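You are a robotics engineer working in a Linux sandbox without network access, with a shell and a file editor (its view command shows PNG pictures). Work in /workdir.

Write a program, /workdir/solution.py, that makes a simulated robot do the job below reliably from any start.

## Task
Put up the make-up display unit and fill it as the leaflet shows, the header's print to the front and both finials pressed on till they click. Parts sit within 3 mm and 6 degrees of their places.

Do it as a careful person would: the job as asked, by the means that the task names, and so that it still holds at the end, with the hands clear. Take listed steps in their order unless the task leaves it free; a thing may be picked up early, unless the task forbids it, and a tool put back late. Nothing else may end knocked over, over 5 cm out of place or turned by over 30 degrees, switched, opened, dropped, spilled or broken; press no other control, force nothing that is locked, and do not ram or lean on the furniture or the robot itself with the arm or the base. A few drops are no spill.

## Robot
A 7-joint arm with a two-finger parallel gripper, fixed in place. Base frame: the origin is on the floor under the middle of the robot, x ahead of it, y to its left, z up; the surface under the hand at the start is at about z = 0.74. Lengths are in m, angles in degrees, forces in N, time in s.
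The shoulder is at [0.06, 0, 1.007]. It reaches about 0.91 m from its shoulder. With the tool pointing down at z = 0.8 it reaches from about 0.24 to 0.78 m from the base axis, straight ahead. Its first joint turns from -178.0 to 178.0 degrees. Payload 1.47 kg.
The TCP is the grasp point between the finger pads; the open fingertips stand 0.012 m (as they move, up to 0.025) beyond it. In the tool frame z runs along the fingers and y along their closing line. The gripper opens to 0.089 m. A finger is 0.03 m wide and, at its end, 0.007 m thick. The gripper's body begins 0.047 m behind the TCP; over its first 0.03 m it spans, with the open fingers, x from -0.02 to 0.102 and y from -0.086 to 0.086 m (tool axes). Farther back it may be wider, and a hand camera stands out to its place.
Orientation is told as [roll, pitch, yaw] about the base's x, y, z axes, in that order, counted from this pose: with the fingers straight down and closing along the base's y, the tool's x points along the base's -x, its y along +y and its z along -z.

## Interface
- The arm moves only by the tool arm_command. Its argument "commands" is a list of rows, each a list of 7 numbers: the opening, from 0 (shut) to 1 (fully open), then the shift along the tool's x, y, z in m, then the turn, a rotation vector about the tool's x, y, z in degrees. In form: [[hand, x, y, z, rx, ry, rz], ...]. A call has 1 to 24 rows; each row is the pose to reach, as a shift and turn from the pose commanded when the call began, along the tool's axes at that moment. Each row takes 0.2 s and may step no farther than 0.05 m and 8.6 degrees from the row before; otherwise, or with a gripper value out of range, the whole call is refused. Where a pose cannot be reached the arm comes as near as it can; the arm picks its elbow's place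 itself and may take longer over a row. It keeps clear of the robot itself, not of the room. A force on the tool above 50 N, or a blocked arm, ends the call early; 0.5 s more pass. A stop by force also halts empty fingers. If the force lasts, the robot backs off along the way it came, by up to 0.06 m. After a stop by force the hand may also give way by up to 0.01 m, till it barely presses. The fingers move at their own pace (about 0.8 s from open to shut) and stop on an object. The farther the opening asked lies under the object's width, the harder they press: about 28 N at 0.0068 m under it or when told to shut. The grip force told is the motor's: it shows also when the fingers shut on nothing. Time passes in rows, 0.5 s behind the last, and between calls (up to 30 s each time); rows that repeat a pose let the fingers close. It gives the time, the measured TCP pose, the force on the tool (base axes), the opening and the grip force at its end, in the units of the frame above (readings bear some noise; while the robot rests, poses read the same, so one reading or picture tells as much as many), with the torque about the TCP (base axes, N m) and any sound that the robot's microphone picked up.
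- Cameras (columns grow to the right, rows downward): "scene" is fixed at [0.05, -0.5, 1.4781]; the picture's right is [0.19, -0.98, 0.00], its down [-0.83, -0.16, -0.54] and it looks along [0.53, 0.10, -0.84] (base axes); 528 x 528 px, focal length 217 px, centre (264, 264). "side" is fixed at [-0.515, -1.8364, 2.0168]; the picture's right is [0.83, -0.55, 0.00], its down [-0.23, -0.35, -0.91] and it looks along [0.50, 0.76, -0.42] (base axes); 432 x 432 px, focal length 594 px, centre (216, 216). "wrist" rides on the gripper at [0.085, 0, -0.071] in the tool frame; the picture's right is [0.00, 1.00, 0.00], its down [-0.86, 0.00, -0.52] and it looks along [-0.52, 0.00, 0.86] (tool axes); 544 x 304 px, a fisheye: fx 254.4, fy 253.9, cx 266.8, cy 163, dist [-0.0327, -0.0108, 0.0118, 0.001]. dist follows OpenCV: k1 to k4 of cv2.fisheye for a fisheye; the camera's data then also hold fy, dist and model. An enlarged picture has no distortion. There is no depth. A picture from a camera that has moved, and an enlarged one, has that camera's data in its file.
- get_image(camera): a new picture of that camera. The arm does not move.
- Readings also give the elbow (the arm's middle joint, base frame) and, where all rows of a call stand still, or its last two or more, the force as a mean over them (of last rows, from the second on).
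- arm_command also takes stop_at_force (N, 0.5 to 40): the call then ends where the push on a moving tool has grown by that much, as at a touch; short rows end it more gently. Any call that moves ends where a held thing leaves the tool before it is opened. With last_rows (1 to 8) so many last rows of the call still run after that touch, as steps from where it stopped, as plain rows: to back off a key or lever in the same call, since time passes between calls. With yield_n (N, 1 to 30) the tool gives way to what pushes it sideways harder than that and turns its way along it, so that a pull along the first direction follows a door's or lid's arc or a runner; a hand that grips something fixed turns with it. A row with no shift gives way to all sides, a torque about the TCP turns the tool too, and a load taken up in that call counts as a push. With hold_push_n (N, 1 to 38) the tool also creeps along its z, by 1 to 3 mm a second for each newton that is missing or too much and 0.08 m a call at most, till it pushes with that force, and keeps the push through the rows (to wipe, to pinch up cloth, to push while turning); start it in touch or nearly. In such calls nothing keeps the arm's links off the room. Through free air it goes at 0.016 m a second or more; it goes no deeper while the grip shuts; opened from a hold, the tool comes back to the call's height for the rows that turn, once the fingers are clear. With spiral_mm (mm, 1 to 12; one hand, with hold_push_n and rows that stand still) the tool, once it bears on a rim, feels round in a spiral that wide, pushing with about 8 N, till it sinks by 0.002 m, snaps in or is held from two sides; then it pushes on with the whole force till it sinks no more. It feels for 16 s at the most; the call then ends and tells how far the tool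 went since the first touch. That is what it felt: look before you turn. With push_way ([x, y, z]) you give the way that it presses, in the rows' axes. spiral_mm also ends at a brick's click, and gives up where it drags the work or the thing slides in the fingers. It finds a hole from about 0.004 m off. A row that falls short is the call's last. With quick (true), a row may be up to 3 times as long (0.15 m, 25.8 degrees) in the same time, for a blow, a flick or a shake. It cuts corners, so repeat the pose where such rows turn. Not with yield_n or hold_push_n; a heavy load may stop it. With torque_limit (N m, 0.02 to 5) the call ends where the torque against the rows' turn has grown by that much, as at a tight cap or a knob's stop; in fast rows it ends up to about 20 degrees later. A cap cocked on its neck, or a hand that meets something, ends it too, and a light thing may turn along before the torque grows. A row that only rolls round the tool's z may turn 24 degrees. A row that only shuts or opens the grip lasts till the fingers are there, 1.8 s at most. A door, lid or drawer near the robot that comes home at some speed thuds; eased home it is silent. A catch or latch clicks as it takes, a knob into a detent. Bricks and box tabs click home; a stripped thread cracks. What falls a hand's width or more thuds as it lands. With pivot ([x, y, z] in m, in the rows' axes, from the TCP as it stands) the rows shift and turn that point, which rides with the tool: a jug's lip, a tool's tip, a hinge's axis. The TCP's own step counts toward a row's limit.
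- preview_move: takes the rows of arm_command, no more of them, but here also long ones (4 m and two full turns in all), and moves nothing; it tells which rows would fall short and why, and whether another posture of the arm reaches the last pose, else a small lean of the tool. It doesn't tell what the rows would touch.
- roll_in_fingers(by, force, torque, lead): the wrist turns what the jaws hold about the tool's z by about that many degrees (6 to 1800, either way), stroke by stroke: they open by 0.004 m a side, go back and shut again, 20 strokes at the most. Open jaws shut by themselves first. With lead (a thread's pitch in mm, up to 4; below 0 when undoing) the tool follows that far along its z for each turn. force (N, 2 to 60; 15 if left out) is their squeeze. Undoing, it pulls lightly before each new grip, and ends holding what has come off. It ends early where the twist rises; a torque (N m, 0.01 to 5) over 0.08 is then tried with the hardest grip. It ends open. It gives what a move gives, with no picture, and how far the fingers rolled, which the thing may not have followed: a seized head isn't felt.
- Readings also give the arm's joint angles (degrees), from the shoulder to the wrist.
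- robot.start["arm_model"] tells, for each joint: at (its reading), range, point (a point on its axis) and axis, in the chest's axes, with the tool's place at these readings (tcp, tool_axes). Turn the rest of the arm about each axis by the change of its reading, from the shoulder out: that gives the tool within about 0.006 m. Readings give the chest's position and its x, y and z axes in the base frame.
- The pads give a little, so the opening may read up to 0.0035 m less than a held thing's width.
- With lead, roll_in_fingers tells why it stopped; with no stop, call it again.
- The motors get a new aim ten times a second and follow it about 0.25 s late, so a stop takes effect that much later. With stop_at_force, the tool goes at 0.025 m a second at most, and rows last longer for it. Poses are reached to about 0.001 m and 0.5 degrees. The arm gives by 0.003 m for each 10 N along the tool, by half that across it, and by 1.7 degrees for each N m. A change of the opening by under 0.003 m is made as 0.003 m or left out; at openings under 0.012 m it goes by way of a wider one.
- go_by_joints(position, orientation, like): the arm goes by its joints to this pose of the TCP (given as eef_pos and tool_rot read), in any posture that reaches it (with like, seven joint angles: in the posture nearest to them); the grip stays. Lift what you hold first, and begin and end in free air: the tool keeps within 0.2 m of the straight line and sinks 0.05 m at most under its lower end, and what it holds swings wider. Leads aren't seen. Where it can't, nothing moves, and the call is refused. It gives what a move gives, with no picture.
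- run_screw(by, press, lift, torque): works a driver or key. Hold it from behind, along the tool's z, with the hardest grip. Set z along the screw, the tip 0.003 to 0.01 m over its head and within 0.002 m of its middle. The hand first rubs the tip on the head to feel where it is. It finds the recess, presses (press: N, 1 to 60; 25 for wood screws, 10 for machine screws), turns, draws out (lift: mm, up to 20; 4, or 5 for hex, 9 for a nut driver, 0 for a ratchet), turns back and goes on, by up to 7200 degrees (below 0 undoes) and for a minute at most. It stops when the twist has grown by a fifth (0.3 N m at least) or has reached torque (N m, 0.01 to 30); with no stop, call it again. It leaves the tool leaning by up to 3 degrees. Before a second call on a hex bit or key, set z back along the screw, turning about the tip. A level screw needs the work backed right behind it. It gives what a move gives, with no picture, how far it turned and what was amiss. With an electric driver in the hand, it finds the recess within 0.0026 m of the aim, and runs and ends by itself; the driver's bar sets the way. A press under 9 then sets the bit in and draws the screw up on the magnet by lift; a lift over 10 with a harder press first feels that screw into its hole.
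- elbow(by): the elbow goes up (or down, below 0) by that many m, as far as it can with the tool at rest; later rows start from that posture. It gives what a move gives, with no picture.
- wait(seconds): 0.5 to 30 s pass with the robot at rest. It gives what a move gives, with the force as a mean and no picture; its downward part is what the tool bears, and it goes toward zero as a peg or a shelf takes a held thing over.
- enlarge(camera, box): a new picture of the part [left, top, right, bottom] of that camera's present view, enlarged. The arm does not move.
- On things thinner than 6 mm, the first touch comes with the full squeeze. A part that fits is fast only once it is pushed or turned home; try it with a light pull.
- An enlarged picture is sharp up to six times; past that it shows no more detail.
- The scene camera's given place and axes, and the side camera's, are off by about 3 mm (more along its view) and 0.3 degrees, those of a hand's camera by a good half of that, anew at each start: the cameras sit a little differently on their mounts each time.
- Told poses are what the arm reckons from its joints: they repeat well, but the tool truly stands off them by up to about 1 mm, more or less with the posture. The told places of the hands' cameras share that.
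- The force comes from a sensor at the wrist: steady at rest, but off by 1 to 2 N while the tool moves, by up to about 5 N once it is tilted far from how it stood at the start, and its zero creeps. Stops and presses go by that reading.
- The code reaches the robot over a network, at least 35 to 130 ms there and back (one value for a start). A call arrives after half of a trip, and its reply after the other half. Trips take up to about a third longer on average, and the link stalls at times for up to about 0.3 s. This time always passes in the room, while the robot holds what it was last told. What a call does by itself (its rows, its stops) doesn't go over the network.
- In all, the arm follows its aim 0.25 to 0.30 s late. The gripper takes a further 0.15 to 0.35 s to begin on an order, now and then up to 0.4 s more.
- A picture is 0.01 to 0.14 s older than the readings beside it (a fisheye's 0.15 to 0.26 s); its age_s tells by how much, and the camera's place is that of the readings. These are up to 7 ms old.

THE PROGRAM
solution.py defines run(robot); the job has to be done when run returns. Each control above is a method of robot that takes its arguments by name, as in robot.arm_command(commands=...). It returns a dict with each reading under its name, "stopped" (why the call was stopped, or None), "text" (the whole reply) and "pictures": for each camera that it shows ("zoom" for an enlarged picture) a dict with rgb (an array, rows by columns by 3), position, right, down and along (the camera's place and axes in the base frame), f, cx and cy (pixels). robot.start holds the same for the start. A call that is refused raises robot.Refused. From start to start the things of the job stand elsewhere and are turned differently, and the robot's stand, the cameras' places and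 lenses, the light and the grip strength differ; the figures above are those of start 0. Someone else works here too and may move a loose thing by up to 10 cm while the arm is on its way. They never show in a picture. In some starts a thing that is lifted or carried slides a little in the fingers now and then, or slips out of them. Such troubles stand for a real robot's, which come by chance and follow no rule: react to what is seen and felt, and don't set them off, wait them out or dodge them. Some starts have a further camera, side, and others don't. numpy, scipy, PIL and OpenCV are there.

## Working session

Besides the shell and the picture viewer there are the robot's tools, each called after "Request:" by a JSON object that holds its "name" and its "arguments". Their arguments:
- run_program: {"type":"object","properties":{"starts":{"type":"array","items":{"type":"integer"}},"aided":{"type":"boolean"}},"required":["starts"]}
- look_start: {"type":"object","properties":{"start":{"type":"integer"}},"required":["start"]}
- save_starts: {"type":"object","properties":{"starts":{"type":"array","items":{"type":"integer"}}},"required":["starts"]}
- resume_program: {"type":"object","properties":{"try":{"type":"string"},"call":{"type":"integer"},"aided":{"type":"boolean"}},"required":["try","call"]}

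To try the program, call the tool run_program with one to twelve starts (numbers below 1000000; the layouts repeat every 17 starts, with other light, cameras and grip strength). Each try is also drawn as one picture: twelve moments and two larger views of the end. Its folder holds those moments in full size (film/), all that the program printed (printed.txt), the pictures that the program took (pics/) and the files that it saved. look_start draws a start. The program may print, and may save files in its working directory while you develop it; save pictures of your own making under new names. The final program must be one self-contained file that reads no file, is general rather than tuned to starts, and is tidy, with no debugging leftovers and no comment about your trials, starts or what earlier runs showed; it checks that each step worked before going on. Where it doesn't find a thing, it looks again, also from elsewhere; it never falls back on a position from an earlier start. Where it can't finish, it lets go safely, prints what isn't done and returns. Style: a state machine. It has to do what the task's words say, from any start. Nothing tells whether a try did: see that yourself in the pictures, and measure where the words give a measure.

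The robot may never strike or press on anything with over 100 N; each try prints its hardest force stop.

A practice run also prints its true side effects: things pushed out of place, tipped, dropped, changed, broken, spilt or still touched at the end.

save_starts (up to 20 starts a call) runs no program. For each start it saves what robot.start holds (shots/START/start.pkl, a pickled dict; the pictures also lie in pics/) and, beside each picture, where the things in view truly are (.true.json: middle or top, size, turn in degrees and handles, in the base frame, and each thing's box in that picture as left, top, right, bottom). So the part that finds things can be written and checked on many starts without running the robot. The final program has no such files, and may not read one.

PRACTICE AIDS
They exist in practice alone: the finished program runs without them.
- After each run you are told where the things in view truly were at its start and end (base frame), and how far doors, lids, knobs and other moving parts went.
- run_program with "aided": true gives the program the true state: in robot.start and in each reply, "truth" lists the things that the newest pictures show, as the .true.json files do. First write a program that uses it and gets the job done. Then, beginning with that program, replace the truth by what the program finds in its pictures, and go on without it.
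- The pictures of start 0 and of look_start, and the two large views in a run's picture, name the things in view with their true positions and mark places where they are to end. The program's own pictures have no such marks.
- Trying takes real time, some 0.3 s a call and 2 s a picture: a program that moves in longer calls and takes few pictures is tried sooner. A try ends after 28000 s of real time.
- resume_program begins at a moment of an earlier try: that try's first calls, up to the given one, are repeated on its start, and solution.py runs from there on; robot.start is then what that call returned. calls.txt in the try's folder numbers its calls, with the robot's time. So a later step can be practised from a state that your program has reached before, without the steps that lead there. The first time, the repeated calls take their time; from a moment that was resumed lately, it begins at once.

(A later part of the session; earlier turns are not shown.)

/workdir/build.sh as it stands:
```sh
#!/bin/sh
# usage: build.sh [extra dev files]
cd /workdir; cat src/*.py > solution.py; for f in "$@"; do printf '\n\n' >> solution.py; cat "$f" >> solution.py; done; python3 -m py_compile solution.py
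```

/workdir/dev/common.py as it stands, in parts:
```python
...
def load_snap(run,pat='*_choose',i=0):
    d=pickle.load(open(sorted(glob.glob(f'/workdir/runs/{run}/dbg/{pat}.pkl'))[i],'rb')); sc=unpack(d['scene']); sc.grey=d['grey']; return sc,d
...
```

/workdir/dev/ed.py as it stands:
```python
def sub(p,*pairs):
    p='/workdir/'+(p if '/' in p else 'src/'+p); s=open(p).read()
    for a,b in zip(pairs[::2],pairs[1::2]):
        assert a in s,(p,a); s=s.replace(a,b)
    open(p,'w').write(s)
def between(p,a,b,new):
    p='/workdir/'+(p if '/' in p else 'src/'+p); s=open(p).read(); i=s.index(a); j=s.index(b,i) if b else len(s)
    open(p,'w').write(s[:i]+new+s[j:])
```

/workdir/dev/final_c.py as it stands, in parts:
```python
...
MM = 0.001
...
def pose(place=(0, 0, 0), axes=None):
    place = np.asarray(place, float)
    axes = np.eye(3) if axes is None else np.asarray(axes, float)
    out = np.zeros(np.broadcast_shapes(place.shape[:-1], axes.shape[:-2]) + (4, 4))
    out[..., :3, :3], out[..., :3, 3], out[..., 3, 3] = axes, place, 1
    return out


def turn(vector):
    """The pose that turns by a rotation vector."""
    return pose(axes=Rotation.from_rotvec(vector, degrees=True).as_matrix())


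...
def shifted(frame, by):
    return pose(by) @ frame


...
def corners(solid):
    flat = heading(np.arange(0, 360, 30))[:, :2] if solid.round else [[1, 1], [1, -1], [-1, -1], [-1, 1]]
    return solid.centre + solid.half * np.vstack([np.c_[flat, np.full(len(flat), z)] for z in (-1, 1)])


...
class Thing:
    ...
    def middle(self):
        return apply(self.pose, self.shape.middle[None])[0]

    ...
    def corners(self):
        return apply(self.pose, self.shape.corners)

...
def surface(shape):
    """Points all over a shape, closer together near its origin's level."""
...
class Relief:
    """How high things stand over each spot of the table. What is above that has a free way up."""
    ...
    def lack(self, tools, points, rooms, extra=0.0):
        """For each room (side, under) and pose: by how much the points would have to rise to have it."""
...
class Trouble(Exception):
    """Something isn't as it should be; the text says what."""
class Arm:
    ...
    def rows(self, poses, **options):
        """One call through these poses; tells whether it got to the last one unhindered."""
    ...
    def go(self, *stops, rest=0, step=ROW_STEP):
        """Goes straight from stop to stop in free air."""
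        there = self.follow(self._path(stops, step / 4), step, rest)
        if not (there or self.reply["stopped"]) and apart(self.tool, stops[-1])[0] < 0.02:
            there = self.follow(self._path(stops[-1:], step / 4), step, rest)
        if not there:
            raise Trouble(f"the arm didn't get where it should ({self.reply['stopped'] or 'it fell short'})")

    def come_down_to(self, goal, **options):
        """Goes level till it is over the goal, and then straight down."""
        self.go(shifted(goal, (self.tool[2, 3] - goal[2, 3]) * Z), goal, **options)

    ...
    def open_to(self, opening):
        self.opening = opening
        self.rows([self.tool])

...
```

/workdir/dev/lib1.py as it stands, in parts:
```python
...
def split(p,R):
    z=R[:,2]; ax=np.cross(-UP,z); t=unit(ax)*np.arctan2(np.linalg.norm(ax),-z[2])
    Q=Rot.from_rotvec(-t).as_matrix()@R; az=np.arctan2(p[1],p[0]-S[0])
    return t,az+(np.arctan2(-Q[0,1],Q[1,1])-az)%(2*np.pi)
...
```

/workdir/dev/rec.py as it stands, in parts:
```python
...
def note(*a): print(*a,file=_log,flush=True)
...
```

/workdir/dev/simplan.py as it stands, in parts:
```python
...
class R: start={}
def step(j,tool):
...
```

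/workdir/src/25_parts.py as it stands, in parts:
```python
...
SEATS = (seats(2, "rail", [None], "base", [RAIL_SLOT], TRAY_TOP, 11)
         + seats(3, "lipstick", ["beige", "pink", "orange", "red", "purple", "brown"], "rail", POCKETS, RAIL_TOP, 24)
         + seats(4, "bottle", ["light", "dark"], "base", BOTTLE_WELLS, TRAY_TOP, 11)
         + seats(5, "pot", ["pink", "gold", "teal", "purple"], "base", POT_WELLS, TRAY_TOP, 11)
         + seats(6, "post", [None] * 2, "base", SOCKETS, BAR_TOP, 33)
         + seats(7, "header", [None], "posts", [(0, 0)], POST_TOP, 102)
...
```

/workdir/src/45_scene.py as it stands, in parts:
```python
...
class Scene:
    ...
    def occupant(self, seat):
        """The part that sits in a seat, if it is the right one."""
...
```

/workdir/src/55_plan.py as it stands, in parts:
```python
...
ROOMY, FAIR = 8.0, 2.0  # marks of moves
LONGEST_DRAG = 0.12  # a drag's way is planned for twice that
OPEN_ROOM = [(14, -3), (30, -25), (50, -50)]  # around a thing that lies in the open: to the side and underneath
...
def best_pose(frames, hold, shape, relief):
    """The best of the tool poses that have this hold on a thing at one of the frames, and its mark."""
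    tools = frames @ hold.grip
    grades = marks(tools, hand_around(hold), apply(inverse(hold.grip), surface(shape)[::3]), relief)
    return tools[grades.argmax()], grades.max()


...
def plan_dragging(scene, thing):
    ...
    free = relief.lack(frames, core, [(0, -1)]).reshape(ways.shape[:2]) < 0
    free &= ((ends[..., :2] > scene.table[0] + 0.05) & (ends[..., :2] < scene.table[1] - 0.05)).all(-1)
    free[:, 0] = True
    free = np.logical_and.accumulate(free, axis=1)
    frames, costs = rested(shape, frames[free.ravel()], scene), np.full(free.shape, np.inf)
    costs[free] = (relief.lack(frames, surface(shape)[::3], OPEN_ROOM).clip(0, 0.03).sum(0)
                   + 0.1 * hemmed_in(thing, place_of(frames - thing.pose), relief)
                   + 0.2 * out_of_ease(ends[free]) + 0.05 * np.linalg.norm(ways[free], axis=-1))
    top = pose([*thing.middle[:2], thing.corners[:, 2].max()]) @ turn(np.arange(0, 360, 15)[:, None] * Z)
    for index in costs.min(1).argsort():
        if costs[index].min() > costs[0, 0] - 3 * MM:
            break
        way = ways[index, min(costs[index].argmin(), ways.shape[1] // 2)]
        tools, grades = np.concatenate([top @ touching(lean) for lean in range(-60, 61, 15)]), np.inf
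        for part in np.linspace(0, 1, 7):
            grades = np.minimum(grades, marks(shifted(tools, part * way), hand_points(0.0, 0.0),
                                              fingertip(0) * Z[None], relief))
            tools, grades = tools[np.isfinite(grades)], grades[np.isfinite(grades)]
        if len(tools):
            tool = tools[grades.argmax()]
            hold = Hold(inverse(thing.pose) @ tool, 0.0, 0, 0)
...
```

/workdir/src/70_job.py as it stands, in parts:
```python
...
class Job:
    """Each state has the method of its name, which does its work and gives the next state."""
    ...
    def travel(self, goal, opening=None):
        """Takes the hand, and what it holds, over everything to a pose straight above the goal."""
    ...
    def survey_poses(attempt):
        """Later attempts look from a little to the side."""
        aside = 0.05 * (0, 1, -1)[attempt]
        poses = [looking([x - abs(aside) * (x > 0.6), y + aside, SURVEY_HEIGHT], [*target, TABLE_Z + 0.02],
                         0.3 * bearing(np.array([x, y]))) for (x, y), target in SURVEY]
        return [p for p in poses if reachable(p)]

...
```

```bash
cd /workdir; cat > dev/inject2.py <<'EOF'
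# practice only: drops some things lengthwise over the trough behind the rail
import random as _random
_rng=_random.Random(); _todo={_rng.choice(['left post','right post']),_rng.choice(['purple lipstick','brown lipstick','light bottle','dark bottle','right finial'])}
_carry=Job.carry
def carry(self):
    arm,m=self.arm,self.move
    if not m.seat or m.seat.name not in _todo: return _carry(self)
    _todo.discard(m.seat.name); B=self.scene.things['base'].pose; sh=m.thing.shape
    arm.go(shifted(arm.tool,0.025*Z),step=0.008); x=_rng.uniform(-.08,.08); relief=Relief(self.scene)
    for z in np.arange(.06,.2,.01):
        fr=np.array([B@pose([x,.031,z])@turn(a*Z)@turn(90*X*(sh.kind!='finial'))@turn(s*Z)@pose(-sh.middle) for a in (90,270) for s in (0,90,180,270)])
        tool,mark=best_pose(fr,m.hold,sh,relief)
        if np.isfinite(mark) and relief.lack(fr[:1],surface(sh),[(0,0)]).max()<0: break
    else: note('@@ no drop pose'); return _carry(self)
    self.travel(tool); arm.come_down_to(tool,step=0.02,rest=2); arm.opening=min(arm.width+0.012,0.088)
    note(f'@@ DROP {m.thing.name} x {x:.3f} z {z:.2f}'); arm.rows([arm.tool]*3); arm.open_to(0); raise Trouble('(practice drop) '+m.thing.name)
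Job.carry=carry
EOF
./build.sh dev/rec.py dev/trace.py dev/inject2.py
```

```text
(no output)
```

Request:
{"name": "run_program", "arguments": {"starts": [1020,1026,1030,1032]}}

```text
start 1020: the program ran to its end; ended at 1008 s after 696 calls; force stops 0; side effects: none; picture: runs/063_start1020/film.png
truly, at the start (base frame, m): tester unit base middle [0.548, -0.119, 0.763], turned -90.0 degrees; lipstick rail middle [0.617, 0.318, 0.764], turned 66.0 degrees; beige tester lipstick middle [0.444, 0.26, 0.785], turned 124.0 degrees; pink tester lipstick middle [0.585, 0.185, 0.785], turned 177.0 degrees; orange tester lipstick middle [0.518, 0.307, 0.785], turned -139.0 degrees; red tester lipstick middle [0.539, 0.21, 0.785], turned -128.0 degrees; purple tester lipstick middle [0.462, 0.144, 0.785], turned 50.0 degrees; brown tester lipstick middle [0.592, 0.112, 0.785], turned 152.0 degrees; pink shadow pot middle [0.425, -0.375, 0.757], turned 96.0 degrees; gold shadow pot middle [0.483, -0.292, 0.76], turned 172.0 degrees; teal shadow pot middle [0.396, -0.493, 0.752], turned -161.0 degrees; purple shadow pot middle [0.487, -0.38, 0.76], turned -89.0 degrees; light foundation bottle middle [0.613, -0.452, 0.792], turned 150.0 degrees; dark foundation bottle middle [0.54, -0.398, 0.792], turned 50.0 degrees; grooved post middle [0.576, -0.313, 0.818], turned -89.0 degrees; grooved post middle [0.578, -0.513, 0.818], turned -89.0 degrees
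truly, at the end (base frame, m): tester unit base middle [0.548, -0.119, 0.763], turned -90.0 degrees; lipstick rail middle [0.543, -0.12, 0.769], turned -90.0 degrees; beige tester lipstick middle [0.544, -0.049, 0.798], turned 89.0 degrees; pink tester lipstick middle [0.544, -0.077, 0.798], turned 89.0 degrees; orange tester lipstick middle [0.543, -0.106, 0.798], turned 90.0 degrees; red tester lipstick middle [0.543, -0.134, 0.798], turned 89.0 degrees; purple tester lipstick middle [0.542, -0.162, 0.798], turned -91.0 degrees; brown tester lipstick middle [0.542, -0.19, 0.798], turned 90.0 degrees; pink shadow pot middle [0.484, -0.029, 0.766], turned -147.0 degrees; gold shadow pot middle [0.484, -0.089, 0.766], turned -128.0 degrees; teal shadow pot middle [0.484, -0.149, 0.766], turned 98.0 degrees; purple shadow pot middle [0.483, -0.208, 0.766], turned -50.0 degrees; light foundation bottle middle [0.544, -0.01, 0.797], turned 50.0 degrees; dark foundation bottle middle [0.543, -0.23, 0.797], turned 10.0 degrees; grooved post middle [0.616, -0.015, 0.823], turned -90.0 degrees; grooved post middle [0.615, -0.225, 0.823], turned -90.0 degrees
carry: (practice drop) light bottle
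grasp: the fingers didn't close on the pink pot
carry: (practice drop) right post
The display unit is up and filled.

start 1026: the program ran to its end; ended at 1479 s after 979 calls; force stops 0; side effects: none; picture: runs/063_start1026/film.png
truly, at the start (base frame, m): tester unit base middle [0.602, -0.102, 0.763], turned -2.0 degrees; lipstick rail middle [0.492, 0.154, 0.764], turned -8.0 degrees; beige tester lipstick middle [0.57, 0.313, 0.785], turned 162.0 degrees; pink tester lipstick middle [0.693, 0.13, 0.785], turned -121.0 degrees; orange tester lipstick middle [0.71, 0.248, 0.777], turned 149.0 degrees; red tester lipstick middle [0.61, 0.276, 0.785], turned 90.0 degrees; purple tester lipstick middle [0.705, 0.035, 0.749], turned 97.0 degrees; brown tester lipstick middle [0.562, 0.262, 0.785], turned 54.0 degrees; pink shadow pot middle [0.533, -0.457, 0.76], turned -84.0 degrees; gold shadow pot middle [0.5, -0.306, 0.76], turned 95.0 degrees; teal shadow pot middle [0.478, -0.503, 0.758], turned -176.0 degrees; purple shadow pot middle [0.47, -0.436, 0.758], turned 88.0 degrees; light foundation bottle middle [0.64, -0.377, 0.792], turned -117.0 degrees; dark foundation bottle middle [0.574, -0.515, 0.792], turned 77.0 degrees; grooved post middle [0.608, -0.314, 0.818], turned -84.0 degrees; grooved post middle [0.629, -0.513, 0.818], turned -84.0 degrees
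truly, at the end (base frame, m): tester unit base middle [0.602, -0.102, 0.763], turned -2.0 degrees; lipstick rail middle [0.602, -0.106, 0.769], turned -2.0 degrees; beige tester lipstick middle [0.533, -0.104, 0.798], turned 88.0 degrees; pink tester lipstick middle [0.561, -0.105, 0.798], turned -92.0 degrees; orange tester lipstick middle [0.589, -0.106, 0.798], turned -2.0 degrees; red tester lipstick middle [0.617, -0.107, 0.798], turned 88.0 degrees; purple tester lipstick middle [0.645, -0.108, 0.798], turned 89.0 degrees; brown tester lipstick middle [0.673, -0.108, 0.798], turned -2.0 degrees; pink shadow pot middle [0.51, -0.163, 0.766], turned -106.0 degrees; gold shadow pot middle [0.571, -0.165, 0.766], turned 70.0 degrees; teal shadow pot middle [0.631, -0.166, 0.766], turned 117.0 degrees; purple shadow pot middle [0.69, -0.168, 0.766], turned 21.0 degrees; light foundation bottle middle [0.491, -0.103, 0.797], turned -102.0 degrees; dark foundation bottle middle [0.711, -0.109, 0.797], turned 118.0 degrees; grooved post middle [0.499, -0.03, 0.823], turned -2.0 degrees; grooved post middle [0.709, -0.037, 0.823], turned 179.0 degrees
carry: (practice drop) right finial
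Not in place: right finial

start 1030: the program ran to its end; ended at 1134 s after 778 calls; force stops 0; side effects: none; picture: runs/063_start1030/film.png
truly, at the start (base frame, m): tester unit base middle [0.578, -0.018, 0.763], turned -91.0 degrees; lipstick rail middle [0.476, 0.389, 0.764], turned 70.0 degrees; beige tester lipstick middle [0.477, 0.198, 0.785], turned -158.0 degrees; pink tester lipstick middle [0.647, 0.226, 0.785], turned 10.0 degrees; orange tester lipstick middle [0.562, 0.302, 0.785], turned 144.0 degrees; red tester lipstick middle [0.616, 0.368, 0.785], turned 119.0 degrees; purple tester lipstick middle [0.637, 0.161, 0.785], turned 51.0 degrees; brown tester lipstick middle [0.578, 0.442, 0.777], turned 115.0 degrees; pink shadow pot middle [0.571, -0.371, 0.76], turned 87.0 degrees; gold shadow pot middle [0.533, -0.199, 0.76], turned -12.0 degrees; teal shadow pot middle [0.5, -0.405, 0.76], turned -113.0 degrees; purple shadow pot middle [0.442, -0.329, 0.752], turned 106.0 degrees; light foundation bottle middle [0.664, -0.342, 0.792], turned 60.0 degrees; dark foundation bottle middle [0.607, -0.285, 0.792], turned -12.0 degrees; grooved post middle [0.636, -0.218, 0.818], turned -94.0 degrees; grooved post middle [0.624, -0.418, 0.818], turned -94.0 degrees
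truly, at the end (base frame, m): tester unit base middle [0.578, -0.018, 0.763], turned -91.0 degrees; lipstick rail middle [0.574, -0.018, 0.769], turned -91.0 degrees; beige tester lipstick middle [0.576, 0.052, 0.798], turned 179.0 degrees; pink tester lipstick middle [0.576, 0.024, 0.798], turned 178.0 degrees; orange tester lipstick middle [0.575, -0.004, 0.798], turned -2.0 degrees; red tester lipstick middle [0.574, -0.032, 0.798], turned -91.0 degrees; purple tester lipstick middle [0.573, -0.059, 0.798], turned -92.0 degrees; brown tester lipstick middle [0.572, -0.087, 0.798], turned 89.0 degrees; pink shadow pot middle [0.516, 0.073, 0.766], turned 88.0 degrees; gold shadow pot middle [0.515, 0.013, 0.766], turned 41.0 degrees; teal shadow pot middle [0.514, -0.047, 0.766], turned -75.0 degrees; purple shadow pot middle [0.511, -0.107, 0.766], turned 139.0 degrees; light foundation bottle middle [0.576, 0.092, 0.797], turned 177.0 degrees; dark foundation bottle middle [0.573, -0.128, 0.797], turned -31.0 degrees; grooved post middle [0.648, 0.085, 0.823], turned -91.0 degrees; grooved post middle [0.644, -0.124, 0.823], turned -90.0 degrees
carry: (practice drop) purple lipstick
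carry: (practice drop) right post
The display unit is up and filled.

start 1032: the program ran to its end; ended at 1083 s after 728 calls; force stops 0; side effects: none; picture: runs/063_start1032/film.png
truly, at the start (base frame, m): tester unit base middle [0.482, -0.12, 0.763], turned -90.0 degrees; lipstick rail middle [0.359, 0.286, 0.764], turned 125.0 degrees; beige tester lipstick middle [0.391, 0.125, 0.785], turned 139.0 degrees; pink tester lipstick middle [0.549, 0.201, 0.785], turned -117.0 degrees; orange tester lipstick middle [0.551, 0.158, 0.785], turned -82.0 degrees; red tester lipstick middle [0.45, 0.212, 0.785], turned 124.0 degrees; purple tester lipstick middle [0.566, 0.288, 0.785], turned 138.0 degrees; brown tester lipstick middle [0.413, 0.172, 0.785], turned -63.0 degrees; pink shadow pot middle [0.38, -0.432, 0.76], turned -25.0 degrees; gold shadow pot middle [0.425, -0.309, 0.76], turned -93.0 degrees; teal shadow pot middle [0.477, -0.448, 0.76], turned -153.0 degrees; purple shadow pot middle [0.44, -0.518, 0.76], turned -106.0 degrees; light foundation bottle middle [0.315, -0.325, 0.754], turned 87.0 degrees; dark foundation bottle middle [0.527, -0.393, 0.792], turned -33.0 degrees; grooved post middle [0.515, -0.315, 0.818], turned -93.0 degrees; grooved post middle [0.505, -0.515, 0.818], turned -93.0 degrees
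truly, at the end (base frame, m): tester unit base middle [0.482, -0.12, 0.763], turned -90.0 degrees; lipstick rail middle [0.478, -0.12, 0.769], turned -90.0 degrees; beige tester lipstick middle [0.478, -0.05, 0.798], turned 89.0 degrees; pink tester lipstick middle [0.478, -0.078, 0.798], turned 90.0 degrees; orange tester lipstick middle [0.478, -0.106, 0.798], turned 180.0 degrees; red tester lipstick middle [0.478, -0.134, 0.798], turned 0.0 degrees; purple tester lipstick middle [0.478, -0.162, 0.798], turned -90.0 degrees; brown tester lipstick middle [0.478, -0.19, 0.798], turned -90.0 degrees; pink shadow pot middle [0.418, -0.029, 0.766], turned 24.0 degrees; gold shadow pot middle [0.419, -0.09, 0.766], turned -55.0 degrees; teal shadow pot middle [0.419, -0.151, 0.766], turned 152.0 degrees; purple shadow pot middle [0.419, -0.211, 0.766], turned 75.0 degrees; light foundation bottle middle [0.479, -0.01, 0.797], turned 8.0 degrees; dark foundation bottle middle [0.479, -0.23, 0.797], turned -67.0 degrees; grooved post middle [0.55, -0.225, 0.823], turned -90.0 degrees; grooved post middle [0.55, -0.015, 0.823], turned -90.0 degrees
carry: (practice drop) purple lipstick
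carry: the arm didn't get where it should (stopped in row 4: the held thing left the tool; the commanded pose is now the measured one)
carry: (practice drop) left post
The display unit is up and filled.
```

```bash
cd /workdir; cp dev/final_c.py solution.py; for r in runs/063*; do echo "=== $r"; grep -e '@@' -e '!!' -e 'plan .*None' -e '== drag' -e '== survey' -e '== finish' $r/log.txt | cut -c1-150; done; sed -n '/@@ DROP right finial/,$p' runs/063_start1026/log.txt | grep -e finial -e '!!' -e plan | cut -c1-170
```

```text
=== runs/063_start1020
== survey after #1 
@@ DROP light bottle x 0.034 z 0.13
== survey after #199 
   plan light bottle -> None mark 5.0 lean 0 w 0.0 grip [-39.  -0.  44.] q7 -13/0 cpu 18.2
== drag after #255 light bottle
== survey after #259 light bottle
!! TROUBLE the fingers didn't close on the pink pot
== survey after #321 
@@ DROP right post x -0.019 z 0.13
== survey after #463 
   plan right post -> None mark 4.0 lean 0 w 0.0 grip [37. -4. 70.] q7 -42/-56 cpu 10.4
== drag after #497 right post
== survey after #501 right post
   plan right post -> None mark 4.1 lean 75 w 0.018000000000000002 grip [-17.   0. 126.] q7 -131/-34 cpu 1.2
== survey after #664 
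== finish after #695 
=== runs/063_start1026
== survey after #1 
   plan purple lipstick -> None mark 5.0 lean 75 w 0.0185 grip [  0. -21.  33.] q7 63/136 cpu 1.3
@@ no drop pose
@@ DROP right finial x 0.014 z 0.06
== survey after #445 
   plan purple lipstick -> None mark 7.8 lean 0 w 0.019 grip [ 0.  0. 67.] q7 -9/1 cpu 84.4
   plan orange lipstick -> None mark 7.8 lean 0 w 0.019 grip [ 0.  0. 67.] q7 -9/1 cpu 46.8
   plan red lipstick -> None mark 12.6 lean 0 w 0.019 grip [ 0.  0. 67.] q7 81/-2 cpu 28.6
   plan right finial -> None mark 4.0 lean 0 w 0.0 grip [ 3.  3. 47.] q7 54/54 cpu 13.8
== drag after #539 right finial
== survey after #543 right finial
   plan right finial -> None mark 3.9 lean 0 w 0.0 grip [ 3.  2. 47.] q7 66/66 cpu 14.1
== drag after #579 right finial
== survey after #583 right finial
   plan right finial -> None mark 3.9 lean 0 w 0.0 grip [ 3.  2. 47.] q7 66/65 cpu 13.8
== drag after #620 right finial
== survey after #624 right finial
   plan right finial -> None mark 3.9 lean 0 w 0.0 grip [ 3.  2. 47.] q7 66/65 cpu 14.4
== drag after #661 right finial
== survey after #665 right finial
   plan right finial -> None mark 3.9 lean 0 w 0.0 grip [ 3.  2. 47.] q7 66/66 cpu 11.7
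== drag after #702 right finial
== survey after #706 right finial
   plan right finial -> None mark 4.0 lean 0 w 0.0 grip [ 3.  3. 47.] q7 53/53 cpu 13.1
== drag after #743 right finial
== survey after #747 right finial
   plan right finial -> None mark 3.9 lean 0 w 0.0 grip [ 3.  2. 47.] q7 66/65 cpu 12.5
== drag after #784 right finial
== survey after #788 right finial
   plan right finial -> None mark 3.9 lean 0 w 0.0 grip [ 3. -2. 47.] q7 65/66 cpu 13.9
== drag after #852 right finial
== survey after #856 right finial
== survey after #947 
== finish after #978 
=== runs/063_start1030
== survey after #1 
@@ DROP purple lipstick x 0.032 z 0.10
== survey after #161 
   plan purple lipstick -> None mark 1.4 lean 0 w 0.0 grip [-36.  -3.  35.] q7 18/26 cpu 18.1
== drag after #215 purple lipstick
== survey after #219 purple lipstick
   plan purple lipstick -> None mark 4.2 lean 0 w 0.0 grip [36. -4. 38.] q7 17/27 cpu 16.6
== drag after #253 purple lipstick
== survey after #257 purple lipstick
   plan purple lipstick -> None mark 5.5 lean 120 w 0.019 grip [-0. 22. 35.] q7 87/57 cpu 4.0
   plan purple lipstick -> None mark 6.0 lean 45 w 0.019 grip [-0. 22. 63.] q7 132/2 cpu 2.5
@@ DROP right post x 0.057 z 0.12
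== survey after #497 
   plan brown lipstick -> None mark 9.2 lean 0 w 0.019 grip [ 0.  0. 67.] q7 82/-1 cpu 18.4
   plan right post -> None mark -1.6 lean 0 w 0.0 grip [ 3. 35. 72.] q7 16/14 cpu 4.5
== drag after #552 right post
== survey after #556 right post
   plan right post -> None mark 2.7 lean 30 w 0.022 grip [ -0.  10. 146.] q7 -138/2 cpu 1.5
== survey after #747 
== finish after #777 
=== runs/063_start1032
== survey after #1 
@@ DROP purple lipstick x -0.018 z 0.14
== survey after #154 
   plan purple lipstick -> None mark 2.7 lean 0 w 0.0 grip [ 34. -10.  37.] q7 -7/2 cpu 17.5
== drag after #208 purple lipstick
== survey after #212 purple lipstick
   plan purple lipstick -> None mark 4.5 lean 60 w 0.0185 grip [  0. -18.  38.] q7 74/-145 cpu 1.4
   plan light bottle -> None mark 5.4 lean 60 w 0.029 grip [  0. -18.  49.] q7 54/-137 cpu 2.7
!! TROUBLE the arm didn't get where it should (stopped in row 4: the held thing left the tool; the commanded pose is now the measured one)
== survey after #333 
@@ DROP left post x 0.007 z 0.14
== survey after #475 
   plan left post -> None mark -1.6 lean 0 w 0.0 grip [ -3. -35.  69.] q7 -28/-38 cpu 9.1
== drag after #528 left post
== survey after #532 left post
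   plan left post -> None mark 4.9 lean 75 w 0.022 grip [ -0.  21. 107.] q7 -136/30 cpu 1.5
== survey after #697 
== finish after #727 
@@ DROP right finial x 0.014 z 0.06
== recover after #444 right finial
     left finial [499.1 -29.8 888.6] tilt 0.0 yaw -92.3
     right finial [617.  -71.1 764. ] tilt 0.0 yaw 61.8
   plan purple lipstick -> None mark 7.8 lean 0 w 0.019 grip [ 0.  0. 67.] q7 -9/1 cpu 84.4
   plan orange lipstick -> None mark 7.8 lean 0 w 0.019 grip [ 0.  0. 67.] q7 -9/1 cpu 46.8
   plan red lipstick -> None mark 12.6 lean 0 w 0.019 grip [ 0.  0. 67.] q7 81/-2 cpu 28.6
   plan right finial -> None mark 4.0 lean 0 w 0.0 grip [ 3.  3. 47.] q7 54/54 cpu 13.8
== approach after #533 right finial
   locate right finial [617.3 -71.1 763.9] tilt 0.0 yaw 61.8 moved [ 0.3  0.  -0. ] share 0.77/0.73/45
   locate right finial [617.3 -71.3 764. ] tilt 0.0 yaw 61.8 moved [-0.  -0.3  0.1] share 0.73/0.69/33
== drag after #539 right finial
== survey after #543 right finial
     left finial [499.1 -29.8 888.6] tilt 0.0 yaw -92.3
     right finial [617.3 -71.3 764. ] tilt 0.0 yaw 61.8
== choose after #574 right finial
   plan right finial -> None mark 3.9 lean 0 w 0.0 grip [ 3.  2. 47.] q7 66/66 cpu 14.1
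== approach after #574 right finial
   locate right finial [619.7 -72.9 764. ] tilt 0.0 yaw 61.8 moved [ 2.4 -1.6 -0. ] share 0.78/0.76/43
   locate right finial [619.9 -72.7 764. ] tilt 0.0 yaw 61.8 moved [0.2 0.3 0. ] share 0.73/0.71/30
== drag after #579 right finial
== survey after #583 right finial
     left finial [499.1 -29.8 888.6] tilt 0.0 yaw -92.3
     right finial [621.9 -75.4 764. ] tilt 0.0 yaw 59.0
== choose after #615 right finial
   plan right finial -> None mark 3.9 lean 0 w 0.0 grip [ 3.  2. 47.] q7 66/65 cpu 13.8
== approach after #615 right finial
   locate right finial [622.2 -75.5 764. ] tilt 0.0 yaw 59.0 moved [ 0.3 -0.1  0. ] share 0.82/0.82/39
   locate right finial [621.9 -75.8 763.9] tilt 0.0 yaw 59.0 moved [-0.2 -0.3 -0.1] share 0.75/0.72/27
== drag after #620 right finial
== survey after #624 right finial
     left finial [499.1 -29.8 888.6] tilt 0.0 yaw -92.3
     right finial [619.2 -76.  764. ] tilt 0.0 yaw 59.0
== choose after #656 right finial
   plan right finial -> None mark 3.9 lean 0 w 0.0 grip [ 3.  2. 47.] q7 66/65 cpu 14.4
== approach after #656 right finial
   locate right finial [619.5 -76.  763.9] tilt 0.0 yaw 59.0 moved [ 0.3 -0.  -0.1] share 0.83/0.82/39
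   locate right finial [619.  -76.1 763.9] tilt 0.0 yaw 59.0 moved [-0.5 -0.1  0. ] share 0.75/0.73/26
== drag after #661 right finial
== survey after #665 right finial
     left finial [499.1 -29.8 888.6] tilt 0.0 yaw -92.3
     right finial [616.3 -76.2 764. ] tilt 0.0 yaw 59.0
== choose after #697 right finial
   plan right finial -> None mark 3.9 lean 0 w 0.0 grip [ 3.  2. 47.] q7 66/66 cpu 11.7
== approach after #697 right finial
   locate right finial [616.2 -76.1 763.9] tilt 0.0 yaw 59.0 moved [-0.1  0.1 -0.1] share 0.81/0.78/38
   locate right finial [616.5 -76.2 763.9] tilt 0.0 yaw 59.0 moved [ 0.2 -0.  -0.1] share 0.74/0.69/26
== drag after #702 right finial
== survey after #706 right finial
     left finial [499.1 -29.8 888.6] tilt 0.0 yaw -92.3
     right finial [616.5 -76.2 763.9] tilt 0.0 yaw 59.0
== choose after #738 right finial
   plan right finial -> None mark 4.0 lean 0 w 0.0 grip [ 3.  3. 47.] q7 53/53 cpu 13.1
== approach after #738 right finial
   locate right finial [618.3 -76.5 763.8] tilt 0.0 yaw 59.0 moved [ 1.9 -0.3 -0. ] share 0.84/0.84/38
   locate right finial [618.4 -76.7 763.8] tilt 0.0 yaw 59.0 moved [ 0.  -0.2 -0. ] share 0.77/0.69/25
== drag after #743 right finial
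== survey after #747 right finial
     left finial [499.1 -29.8 888.6] tilt 0.0 yaw -92.3
     right finial [618.4 -76.7 763.8] tilt 0.0 yaw 59.0
== choose after #779 right finial
   plan right finial -> None mark 3.9 lean 0 w 0.0 grip [ 3.  2. 47.] q7 66/65 cpu 12.5
== approach after #779 right finial
   locate right finial [619.5 -76.7 763.9] tilt 0.0 yaw 59.0 moved [1.1 0.  0.1] share 0.79/0.75/37
   locate right finial [619.3 -76.7 763.8] tilt 0.0 yaw 59.0 moved [-0.2 -0.  -0.1] share 0.74/0.67/24
== drag after #784 right finial
== survey after #788 right finial
     left finial [499.1 -29.8 888.6] tilt 0.0 yaw -92.3
     right finial [615.1 -76.8 764. ] tilt 0.0 yaw 124.8
== choose after #847 right finial
   plan right finial -> None mark 3.9 lean 0 w 0.0 grip [ 3. -2. 47.] q7 65/66 cpu 13.9
== approach after #847 right finial
   locate right finial [615.3 -76.7 763.9] tilt 0.0 yaw 124.8 moved [ 0.1  0.1 -0. ] share 0.82/0.78/37
   locate right finial [615.2 -76.9 763.9] tilt 0.0 yaw 124.8 moved [-0.  -0.2 -0.1] share 0.73/0.66/23
== drag after #852 right finial
== survey after #856 right finial
     left finial [499.1 -29.8 888.6] tilt 0.0 yaw -92.3
     right finial [615.2 -76.9 763.9] tilt 0.0 yaw 124.8
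== choose after #887 right finial
   plan orange lipstick -> orange lipstick mark 9.3 lean 0 w 0.019 grip [ 0.  0. 67.] q7 1/-9 cpu 0.5
   plan red lipstick -> red lipstick mark 9.3 lean 0 w 0.019 grip [ 0.  0. 67.] q7 -2/-9 cpu 0.5
   plan purple lipstick -> purple lipstick mark 7.8 lean 0 w 0.019 grip [ 0.  0. 67.] q7 -0/-8 cpu 0.5
     left finial [499.1 -29.8 888.6] tilt 0.0 yaw -92.3
     right finial [615.2 -76.9 763.9] tilt 0.0 yaw 124.8
```

```bash
cd /workdir; ./lg.sh 063_start1026 539 543 330;  ./lg.sh 063_start1026 620 624 330; python3 -c "
import cv2,numpy as np,glob
fs=sorted(glob.glob('runs/063_start1026/dbg/*right_finial.jpg'))[-14::3][:4]
ims=[cv2.resize(cv2.imread(f),(450,450)) for f in fs]
cv2.imwrite('v/a.png',np.vstack([np.hstack(ims[:2]),np.hstack(ims[2:])]))"; sed -n 1,205p src/50_reach.py | sed -n 60,205p; sed -n 1,50p src/30_view.py
```

```text
   locate right finial [617.3 -71.3 764. ] tilt 0.0 yaw 61.8 moved [-0.  -0.3  0.1] share 0.73/0.69/33
== drag after #539 right finial
#540 {'n': 2, [0.0, 0.0106, -0.0001, 0.0361, -0.0504, 0.0928, 0.0902]} -> t864.4 p[0.6168, -0.0675, 0.8183] r[0.0, -14.7, 105.0] F[0.1, 0.1, 0.6] w0.0 q[-7, 32, -6, 98, 19, 59, 52]  | 
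#541 {'stop_at_force': 3.0, 'n': 13, [0.0, 0.0046, 0.0005, 0.0174, 0.0236, -0.3073, -0.0062]} -> t866.6 p[0.6167, -0.0676, 0.8108] r[0.1, -14.6, 105.0] F[-0.2, 0.6, 1.0] w0.0 q[-7, 33, -6, 98, 19, 58, 52] stop=stopped in row 8: the force on the tool changed by as much as was asked; the commanded pose now lies on the row's line, 
#542 {'hold_push_n': 4.0, 'push_way': [0.2520693582431137, -0.0016889702651821104, 0.9677076965769924], 'n': 24, [0.0, 0.0082, -0.0046, -0.0021, 0.0, 0.0, 0.0]} -> t872.0 p[0.6226, -0.0753, 0.8091] r[0.0, -15.1, 105.0] F[0.0, 1.1, 1.6] w0.0 q[-8, 34, -6, 95, 20, 59, 51]  | 
#543 {'n': 2, [0.0, -0.0056, 0.0, -0.0209, 0.0, 0.0, 0.0]} -> t873.0 p[0.6226, -0.0756, 0.83] r[-0.1, -15.1, 105.0] F[0.2, 0.6, 0.3] w0.0 q[-8, 33, -6, 95, 19, 61, 52]  | 
== survey after #543 right finial
   locate right finial [621.9 -75.8 763.9] tilt 0.0 yaw 59.0 moved [-0.2 -0.3 -0.1] share 0.75/0.72/27
== drag after #620 right finial
#621 {'n': 2, [0.0, 0.0099, 0.0005, 0.037, 0.3114, -0.2041, 0.3839]} -> t984.1 p[0.622, -0.0722, 0.8178] r[-0.2, -14.9, 90.0] F[0.4, 0.2, 0.7] w0.0 q[-32, 33, 23, 101, 3, 51, 76]  | 
#622 {'stop_at_force': 3.0, 'n': 12, [0.0, 0.0043, 0.0001, 0.0171, -0.1915, -0.1035, -0.0021]} -> t986.0 p[0.6219, -0.0726, 0.8108] r[-0.2, -14.8, 90.0] F[0.3, 0.2, 0.5] w0.0 q[-32, 33, 22, 102, 3, 50, 76] stop=stopped in row 7: the force on the tool changed by as much as was asked; the commanded pose now lies on the row's line,
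#623 {'hold_push_n': 4.0, 'push_way': [0.2554457579357905, 0.003374843429703539, 0.9668174983855198], 'n': 24, [0.0, 0.0027, 0.0039, -0.0007, 0.0, 0.0, 0.0]} -> t991.4 p[0.6181, -0.0747, 0.8103] r[-0.3, -14.8, 90.0] F[-0.6, 0.3, 5.1] w0.0 q[-32, 33, 22, 102, 3, 50, 75]  | 
#624 {'n': 2, [0.0, -0.0052, -0.0001, -0.0197, 0.0, 0.0, 0.0]} -> t992.4 p[0.6176, -0.0744, 0.8288] r[-0.3, -14.8, 90.0] F[0.3, 0.1, 0.6] w0.0 q[-32, 31, 23, 102, 4, 52, 75]  | 
== survey after #624 right finial
    lean = swing(-Z, tool[:3, 2])
    least = bearing(place_of(tool) - SHOULDER) - posture(tool).angles[6]
    return lean, least + (bearing((turn(-lean) @ tool)[:3, 1]) - 90 - least) % 360


def line(start, goal, step, angle):
    """Poses on the straight way to a goal, without the start."""
    (lean_a, twist_a), (lean_b, twist_b) = lean_and_twist(start), lean_and_twist(goal)
    way = place_of(goal) - place_of(start)
    count = int(max(np.linalg.norm(way) / step, np.hypot(np.linalg.norm(lean_b - lean_a), twist_b - twist_a) / angle))
    s = np.arange(1, count + 2) / (count + 1)
    return shifted(leaning(lean_a + np.outer(s, lean_b - lean_a), twist_a + s * (twist_b - twist_a)),
                   place_of(start) + np.outer(s, way))


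def looking(eye, target, top):
    """The tool pose that has the camera at eye looking at target, with the picture's top toward a bearing."""
    along = unit(np.subtract(target, eye))
    right = unit(np.cross(along, heading(top)))
    return pose(eye, np.column_stack([right, np.cross(along, right), along])) @ inverse(CAMERA_MOUNT)


# --------------------------------------------------------- room for the hand

CELL = 0.001
MAP = np.array([[0.1, -0.8], [1.15, 0.8]])
# Room to the side and underneath (mm) and what having it is worth. The first is a must.
GRADES = [(1, 1, 0), (2.5, 1.2, 3), (4, 1.2, 2), (7, 1.5, 1.2), (11, 2, 0.6)]
BODY_ROOM = 4 * MM  # more room under all but the fingers
LEAST_ROOM, TRAVEL_ROOM, LADEN_ROOM = (11, 10), (22, 20), (22, 38)  # a held thing may come to hang lower
OVER_LOOSE = TABLE_Z + 0.105  # the empty hand passes over loose things wherever they may have been put
WRIST_RADIUS = 0.065


def cells(points):
    return np.clip(np.rint((points[..., :2] - MAP[0]) / CELL), 0, np.rint((MAP[1] - MAP[0]) / CELL)).astype(np.int32)


@lru_cache(maxsize=100)
def top_view(thing):
    """The cells that a thing covers and the heights of its top there."""
    low, high = cells(thing.corners.min(0) - CELL), cells(thing.corners.max(0) + CELL) + 1
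    grid = np.moveaxis(np.mgrid[low[0]:high[0], low[1]:high[1]], 0, -1) * CELL + MAP[0]
    back, sky = inverse(thing.pose), 2.0
    starts = apply(back, np.c_[grid.reshape(-1, 2), np.full(grid.size // 2, sky)])
    heights = sky - thing.shape.first_hit(starts, -back[:3, 2])
    return np.s_[low[0]:high[0], low[1]:high[1]], heights.reshape(grid.shape[:2]).astype(np.float32)


@lru_cache(maxsize=None)
def surface(shape):
    """Points all over a shape, closer together near its origin's level."""
    points = []
    for s in shape.solids:
        step = np.clip(0.06 * (abs(s.centre[2]) + s.half.max()), 3.5 * MM, 10 * MM)
        ticks = [np.linspace(-1, 1, int(2 * h / step) + 2) for h in s.half]
        grid = np.stack(np.meshgrid(*ticks), -1).reshape(-1, 3)
        grid = grid[np.abs(grid).max(1) == 1]
        if s.round:
            grid[:, :2] /= np.maximum(np.hypot(*grid.T[:2]), 1)[:, None]
        points.append(s.centre + s.half * grid)
    points = np.vstack(points)
    return points[shape.distance(points) > -0.2 * MM]


@lru_cache(maxsize=None)
def hand_points(opening, shut):
    """Points on the hand as it goes from one opening to another."""
    fingers = surface(hand_shape(shut))
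    return np.vstack([surface(hand_shape(opening)), fingers[fingers[:, 2] > -0.015]])


class Relief:
    """How high things stand over each spot of the table. What is above that has a free way up."""

    def __init__(self, scene, *left_out):
        heights = np.full(cells(MAP[1]) + 1, TABLE_Z, np.float32)
        np.maximum.at(heights, tuple(cells(scene.heap).T), scene.heap[:, 2])
        heights = cv2.dilate(heights, np.ones((round(HEAP_CELL / CELL),) * 2))
        for thing in scene.besides(*left_out):
            window, top = top_view(thing)
            heights[window] = np.maximum(heights[window], top)
        self._grown = {0: heights}

    def grown(self, radius):
        """The heights with everything widened by a radius in mm."""
        if radius not in self._grown:
            known = max(r for r in self._grown if r < radius)
            more = min(radius - known, 6)
            ticks = np.arange(-int(more), int(more) + 1)
            disc = np.hypot(ticks, ticks[:, None]) <= more + 0.3
            self._grown[known + more] = cv2.dilate(self._grown[known], disc.astype(np.uint8))
            return self.grown(radius)
        return self._grown[radius]

    def lack(self, tools, points, rooms, extra=0.0):
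        """For each room (side, under) and pose: by how much the points would have to rise to have it."""
        maps, out = [self.grown(side) for side, *_ in rooms], []
        for chunk in np.array_split(tools, len(tools) // 100 + 1):
            world = apply(chunk, points)
            index = cells(world) @ np.array([maps[0].shape[1], 1], np.int32)
            out.append([(heights.take(index) - world[..., 2] + extra).max(-1) + room[1] * MM
                        for heights, room in zip(maps, rooms)])
        return np.concatenate(out, axis=1)

    def grade(self, tools, points):
        """A mark for the room that the hand has at these poses; -inf where it has none."""
        roomy = self.lack(tools, points, GRADES, BODY_ROOM * (points[:, 2] < -0.02)) < 0
        wrists = posture(tools).wrist
        free = wrists[:, 2] - WRIST_RADIUS > self.grown(50)[tuple(cells(wrists).T)]
        return np.where(roomy[0] & free, np.array(GRADES)[:, 2] @ roomy, -np.inf)

    def route(self, start, goal, points, laden):
        """Poses from above the start to above the goal that take the points over everything; or None."""
        middle = (place_of(start) + place_of(goal)) / 2
        (_, twist_a), (_, twist_b) = lean_and_twist(start), lean_and_twist(goal)
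        detours = [shifted(leaning(np.zeros(3), (twist_a + twist_b) / 2),
                           heading(bearing(middle)) * out + middle[2] * Z) for out in (0.5, 0.6, 0.42)]
        best, best_want = None, np.inf
        for stops in [[start, goal]] + [[start, detour, goal] for detour in detours]:
            path = np.concatenate([start[None]] + [line(a, b, 0.012, 4) for a, b in zip(stops, stops[1:])])
            path, want = self._raised(path, points, laden)
            if want < best_want - 3 * MM and np.abs(np.diff(posture(path).angles, axis=0)).max() < 45:
                best, best_want = path, want
            if best_want < 3 * MM:
                break
        return best

    def _raised(self, path, points, laden):
        """The path with as much of the wanted room as the arm's reach allows, and how much is missing on average."""
        needed, wanted = self.lack(path, points, [LEAST_ROOM, LADEN_ROOM if laden else TRAVEL_ROOM])
        if not laden:
            wanted = np.maximum(wanted, OVER_LOOSE - apply(path, points)[..., 2].min(-1))
        low, high = (arch(path[:, 2, 3] + np.maximum(rise, 0)) for rise in (needed, wanted))
        tiers = shifted(path, (np.linspace(high, low, 8) - path[:, 2, 3])[..., None] * Z)
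        within_reach = reachable(drawn_in(tiers.reshape(-1, 4, 4))).reshape(len(tiers), -1)
        within_reach[-1, 0] = True
        path = tiers[within_reach.argmax(0), np.arange(len(path))]
        return path, (high - path[:, 2, 3]).mean() if within_reach.any(0).all() else np.inf


def arch(heights):
    """The lowest curve without a dip that lies over the heights."""
    i, j, k = np.ogrid[(slice(len(heights)),) * 3]
    chords = heights[j] + (heights[k] - heights[j]) * (i - j) / np.maximum(k - j, 1)
    return np.where((j <= i) & (i <= k), chords, 0).max((1, 2))


# ------------------------------------------------------- the hand and its eye

FULL_OPENING = 0.089
CAMERA_MOUNT = pose([0.0851, 0.0006, -0.0704],
                    np.column_stack([Y, unit([-0.856, 0, -0.517]), unit([-0.517, 0, 0.856])]))


def fingertip(opening):
    """How far the fingertips stand beyond the TCP at this opening."""
    return np.sqrt(0.056 ** 2 - (opening / 2 - 0.0085) ** 2) - 0.031


def hand_shape(opening, with_camera=True):
    hand = Shape("hand", 5, 1)
    h, t = opening / 2 / MM, fingertip(opening) / MM

    def block(x, y, z):
        hand.solid((x[1] - x[0], abs(y[1] - y[0])), z, at=(np.mean(x), np.mean(y)))

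    for s in (-1, 1):
        block((-15.5, 15.5), (s * h, s * (h + 7.3)), (t - 40, t - 2))
        block((-13.5, 13.5), (s * h, s * (h + 7.3)), (t - 10, t))
        block((-9, 9), (s * (h + 7), s * (h + 13.5)), (t - 42, t - 8))
        block((-14.5, 14.5), (s * (h + 2), s * (h + 18)), (-60, t - 39))
        block((-10, 10), (s * (h + 10), s * (h + 32)), (-70, t - 47))
        block((-8, 8), (s * (h + 20), s * min(h + 51, 87)), (-80, t - 60))
    block((-24, 31), (-52, 52), (-65, -47))
    if with_camera:
        block((-31, 34), (-52, 52), (-100, -65))
        block((-40, 40), (-50, 50), (-300, -100))
        block((-53, -30), (-18, 18), (-122, -82))
        block((73, 109), (-17, 17), (-98, -64))
        block((35, 85), (-10, 10), (-122, -85))
    return hand.done()


class View:
    """A picture of the wrist camera, with the tool's pose when it was taken."""

    def __init__(self, picture, opening, mount):
        self.rgb = picture["rgb"]
        self.focal = np.array([picture["f"], picture.get("fy", picture["f"])])
        self.centre = np.array([picture["cx"], picture["cy"]]) - 0.5
        self.fisheye = [float(k) for k in picture["dist"]] if picture.get("model") == "fisheye" else None
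        axes = np.column_stack([picture["right"], picture["down"], picture["along"]])
        self.tool = pose(picture["position"], Rotation.from_matrix(axes).as_matrix()) @ inverse(CAMERA_MOUNT)
        self.mount_at(mount)
        self.hand = hand_shape(opening, with_camera=False)
```

View /workdir/v/a.png

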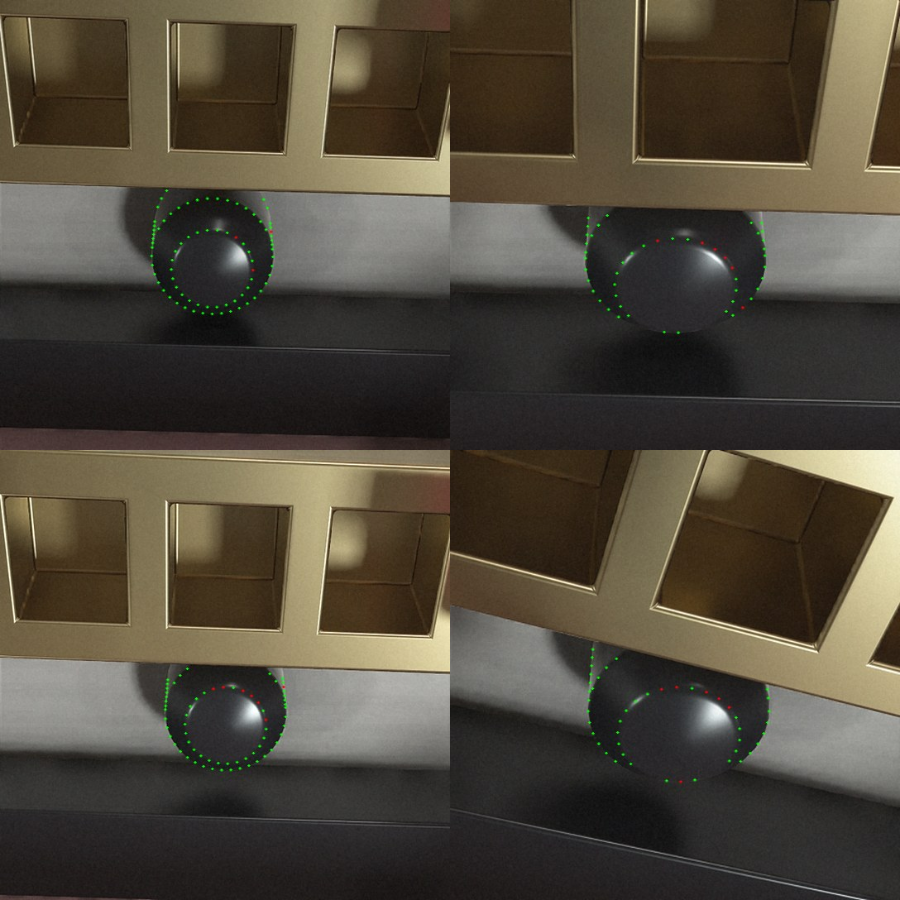

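```bash
cd /workdir; cat dev/simplan.py | head -40; python3 - <<'EOF'
exec(open('/workdir/dev/ed.py').read())
sub('55_plan.py','''LONGEST_DRAG = 0.12  # a drag's way is planned for twice that''','''SHORTEST_DRAG, LONGEST_DRAG = 0.018, 0.12  # a drag's way is planned for twice the longest''',
'''    top = pose([*thing.middle[:2], thing.corners[:, 2].max()]) @ turn(np.arange(0, 360, 15)[:, None] * Z)
    for index in costs.min(1).argsort():
        if costs[index].min() > costs[0, 0] - 3 * MM:
            break
        way = ways[index, min(costs[index].argmin(), ways.shape[1] // 2)]''','''    gains = np.where(np.linalg.norm(ways, axis=-1) > SHORTEST_DRAG, costs[0, 0] - costs, 0)
    top = pose([*thing.middle[:2], thing.corners[:, 2].max()]) @ turn(np.arange(0, 360, 15)[:, None] * Z)
    for index in np.argsort(-gains.max(1)):
        if gains[index].max() < 3 * MM:
            break
        way = ways[index, min(gains[index].argmax(), ways.shape[1] // 2)]''')
EOF
cat > dev/t4.py <<'EOF'
exec(open('/workdir/dev/simplan.py').read().split("if __name")[0]); R.Refused=KeyError
run=sys.argv[1]; sc,d=load_snap(run,sys.argv[2]+'_choose'); j=Job(R()); j.scene=sc; j.clicked={x.name for x in SEATS}
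for _ in range(30):
    t0=time.time(); r=step(j,Job.survey_poses(0)[2])
    if not r: break
    print(r[1],round(time.time()-t0),flush=True)
print([s.name for s in SEATS if not sc.occupant(s)])
EOF
ls runs/063_start1026/dbg | grep choose | sed -n '20,26p'; timeout 560 python3 dev/t4.py 063_start1026 '04[6-9]?'
```

```text
exec(open('/workdir/dev/common.py').read())
class R: start={}
def step(j,tool):
    sc=j.scene; j.surveyed=True
    if j.choose() is not State.APPROACH: return None
    m=j.move; up=approach(m.pick,LOOK_HEIGHT); pts=hand_around(m.hold)
    r1=Relief(sc).route(tool,up,pts[::2],False); del sc.things[m.thing.name]
    r2=Relief(sc).route(shifted(m.pick,0.025*Z),shifted(m.place,((m.seat.depth if m.seat else 0)+HOVER)*Z),np.vstack([pts,apply(inverse(m.hold.grip),surface(m.thing.shape))])[::2],True)
    sc.put(after(m) if m.hold.width else m.thing.at(rested(m.thing.shape,after(m).pose,sc)))
    if m.hold.width: j.wedged.discard(m.thing.name)
    if not m.seat: j.setbacks[m.thing.name]+=1
    return m,f"{m.thing.name}{'' if m.seat else '>DRAG%s'%(place_of(m.place-m.pick)[:2]*1000).round() if not m.hold.width else '>down' if sc.things[m.thing.name].tilt>45 else '>up'} m{m.mark:.1f} l{m.hold.lean}"+' NOROUTE1'*(r1 is None)+' NOROUTE2'*(r2 is None)+('' if r2 is None or (c:=-Relief(sc.without(sc.things[m.thing.name])).lack(r2,apply(inverse(m.hold.grip),surface(m.thing.shape)),[(5,0)])[0]*1000).min()>30 else f' NORoom {c.min():.0f}@{c.argmin()}/{len(c)} end {c[-1]:.0f}')
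if __name__=='__main__':
  for s in map(int,sys.argv[1].split(',')):
    j=Job(R()); j.scene=sc=sv_scene(s); j.clicked={s.name for s in SEATS}; t0=time.time(); out=[]; tool=Job.survey_poses(0)[2]
    for _ in range(40):
        r=step(j,tool)
        if not r: break
        m,txt=r; tool=shifted(m.place,0.04*Z)
        if m.mark<float(os.environ.get('M',4)) or not m.seat or 'NOR' in txt or m.hold.lean>15 or m.thing.kind=='header': out.append(txt+(' off%.0f'%(m.hold.grip[0,3]*1000) if m.thing.kind=='header' else ''))
    print(s,'%.0fs'%(time.time()-t0),'UNDONE',[x.name for x in SEATS if not sc.occupant(x)],[x.name for x in SEATS[-2:] if sc.occupant(x) and not plan_pressing(sc,x)],'; '.join(out),flush=True)
0430_choose.pkl
0476_choose.pkl
0496_choose.pkl
0515_choose.pkl
0533_choose.pkl
0574_choose.pkl
0615_choose.pkl
pink lipstick>up m7.8 l0 96
orange lipstick>up m9.2 l15 46
red lipstick>up m9.3 l15 33
right finial>DRAG[-24.  -6.] m3.9 l0 16
pink lipstick m9.3 l0 88
orange lipstick m9.3 l0 1
red lipstick m7.7 l0 1
orange lipstick>up m7.8 l0 41
right finial>DRAG[-18.   9.] m-1.1 l0 14
red lipstick>up m9.4 l15 70
pink lipstick>up m9.5 l15 36
right finial>DRAG[18. -9.] m3.9 l0 16
pink lipstick m9.3 l0 91
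orange lipstick m9.3 l0 1
red lipstick m7.8 l0 1
```

```bash
cd /workdir; python3 - <<'EOF'
exec(open('/workdir/dev/ed.py').read())
sub('55_plan.py','''        if gains[index].max() < 3 * MM:''','''        if gains[index].max() < 0.04:''')
EOF
A=$(cat /tmp/s2.txt /tmp/s2b.txt | grep DRAG | cut -d' ' -f1); B=$(cat /tmp/s2t.txt /tmp/s2tb.txt | grep DRAG | cut -d' ' -f1); echo $A; echo $B
python3 dev/simdrop2.py test $A > /tmp/s3.txt 2>&1; TROUGH=1 python3 dev/simdrop2.py test $B > /tmp/s3t.txt 2>&1; grep -e FAIL -e fail -e Error /tmp/s3.txt /tmp/s3t.txt | cut -c1-250;  timeout 900 python3 dev/t4.py 063_start1026 '04[6-9]?'
```

```text
5 30 44 45 73 74 83 88 110
0 5 6 7 8 9 12 17 18 19 20 23 24 25 30 31 33 34 37 38 41 42 44 50 52 53 54 57 58 59 60 63 64 65 66 69 73 76 77 78 79 80 85 86 91 92 93 98 99 101 102 106 107 110 112 113 115 119 120 121
Still running in the background as job /tmp/bash_jobs.1000/e9106efcdb1d (pid 12095).
```

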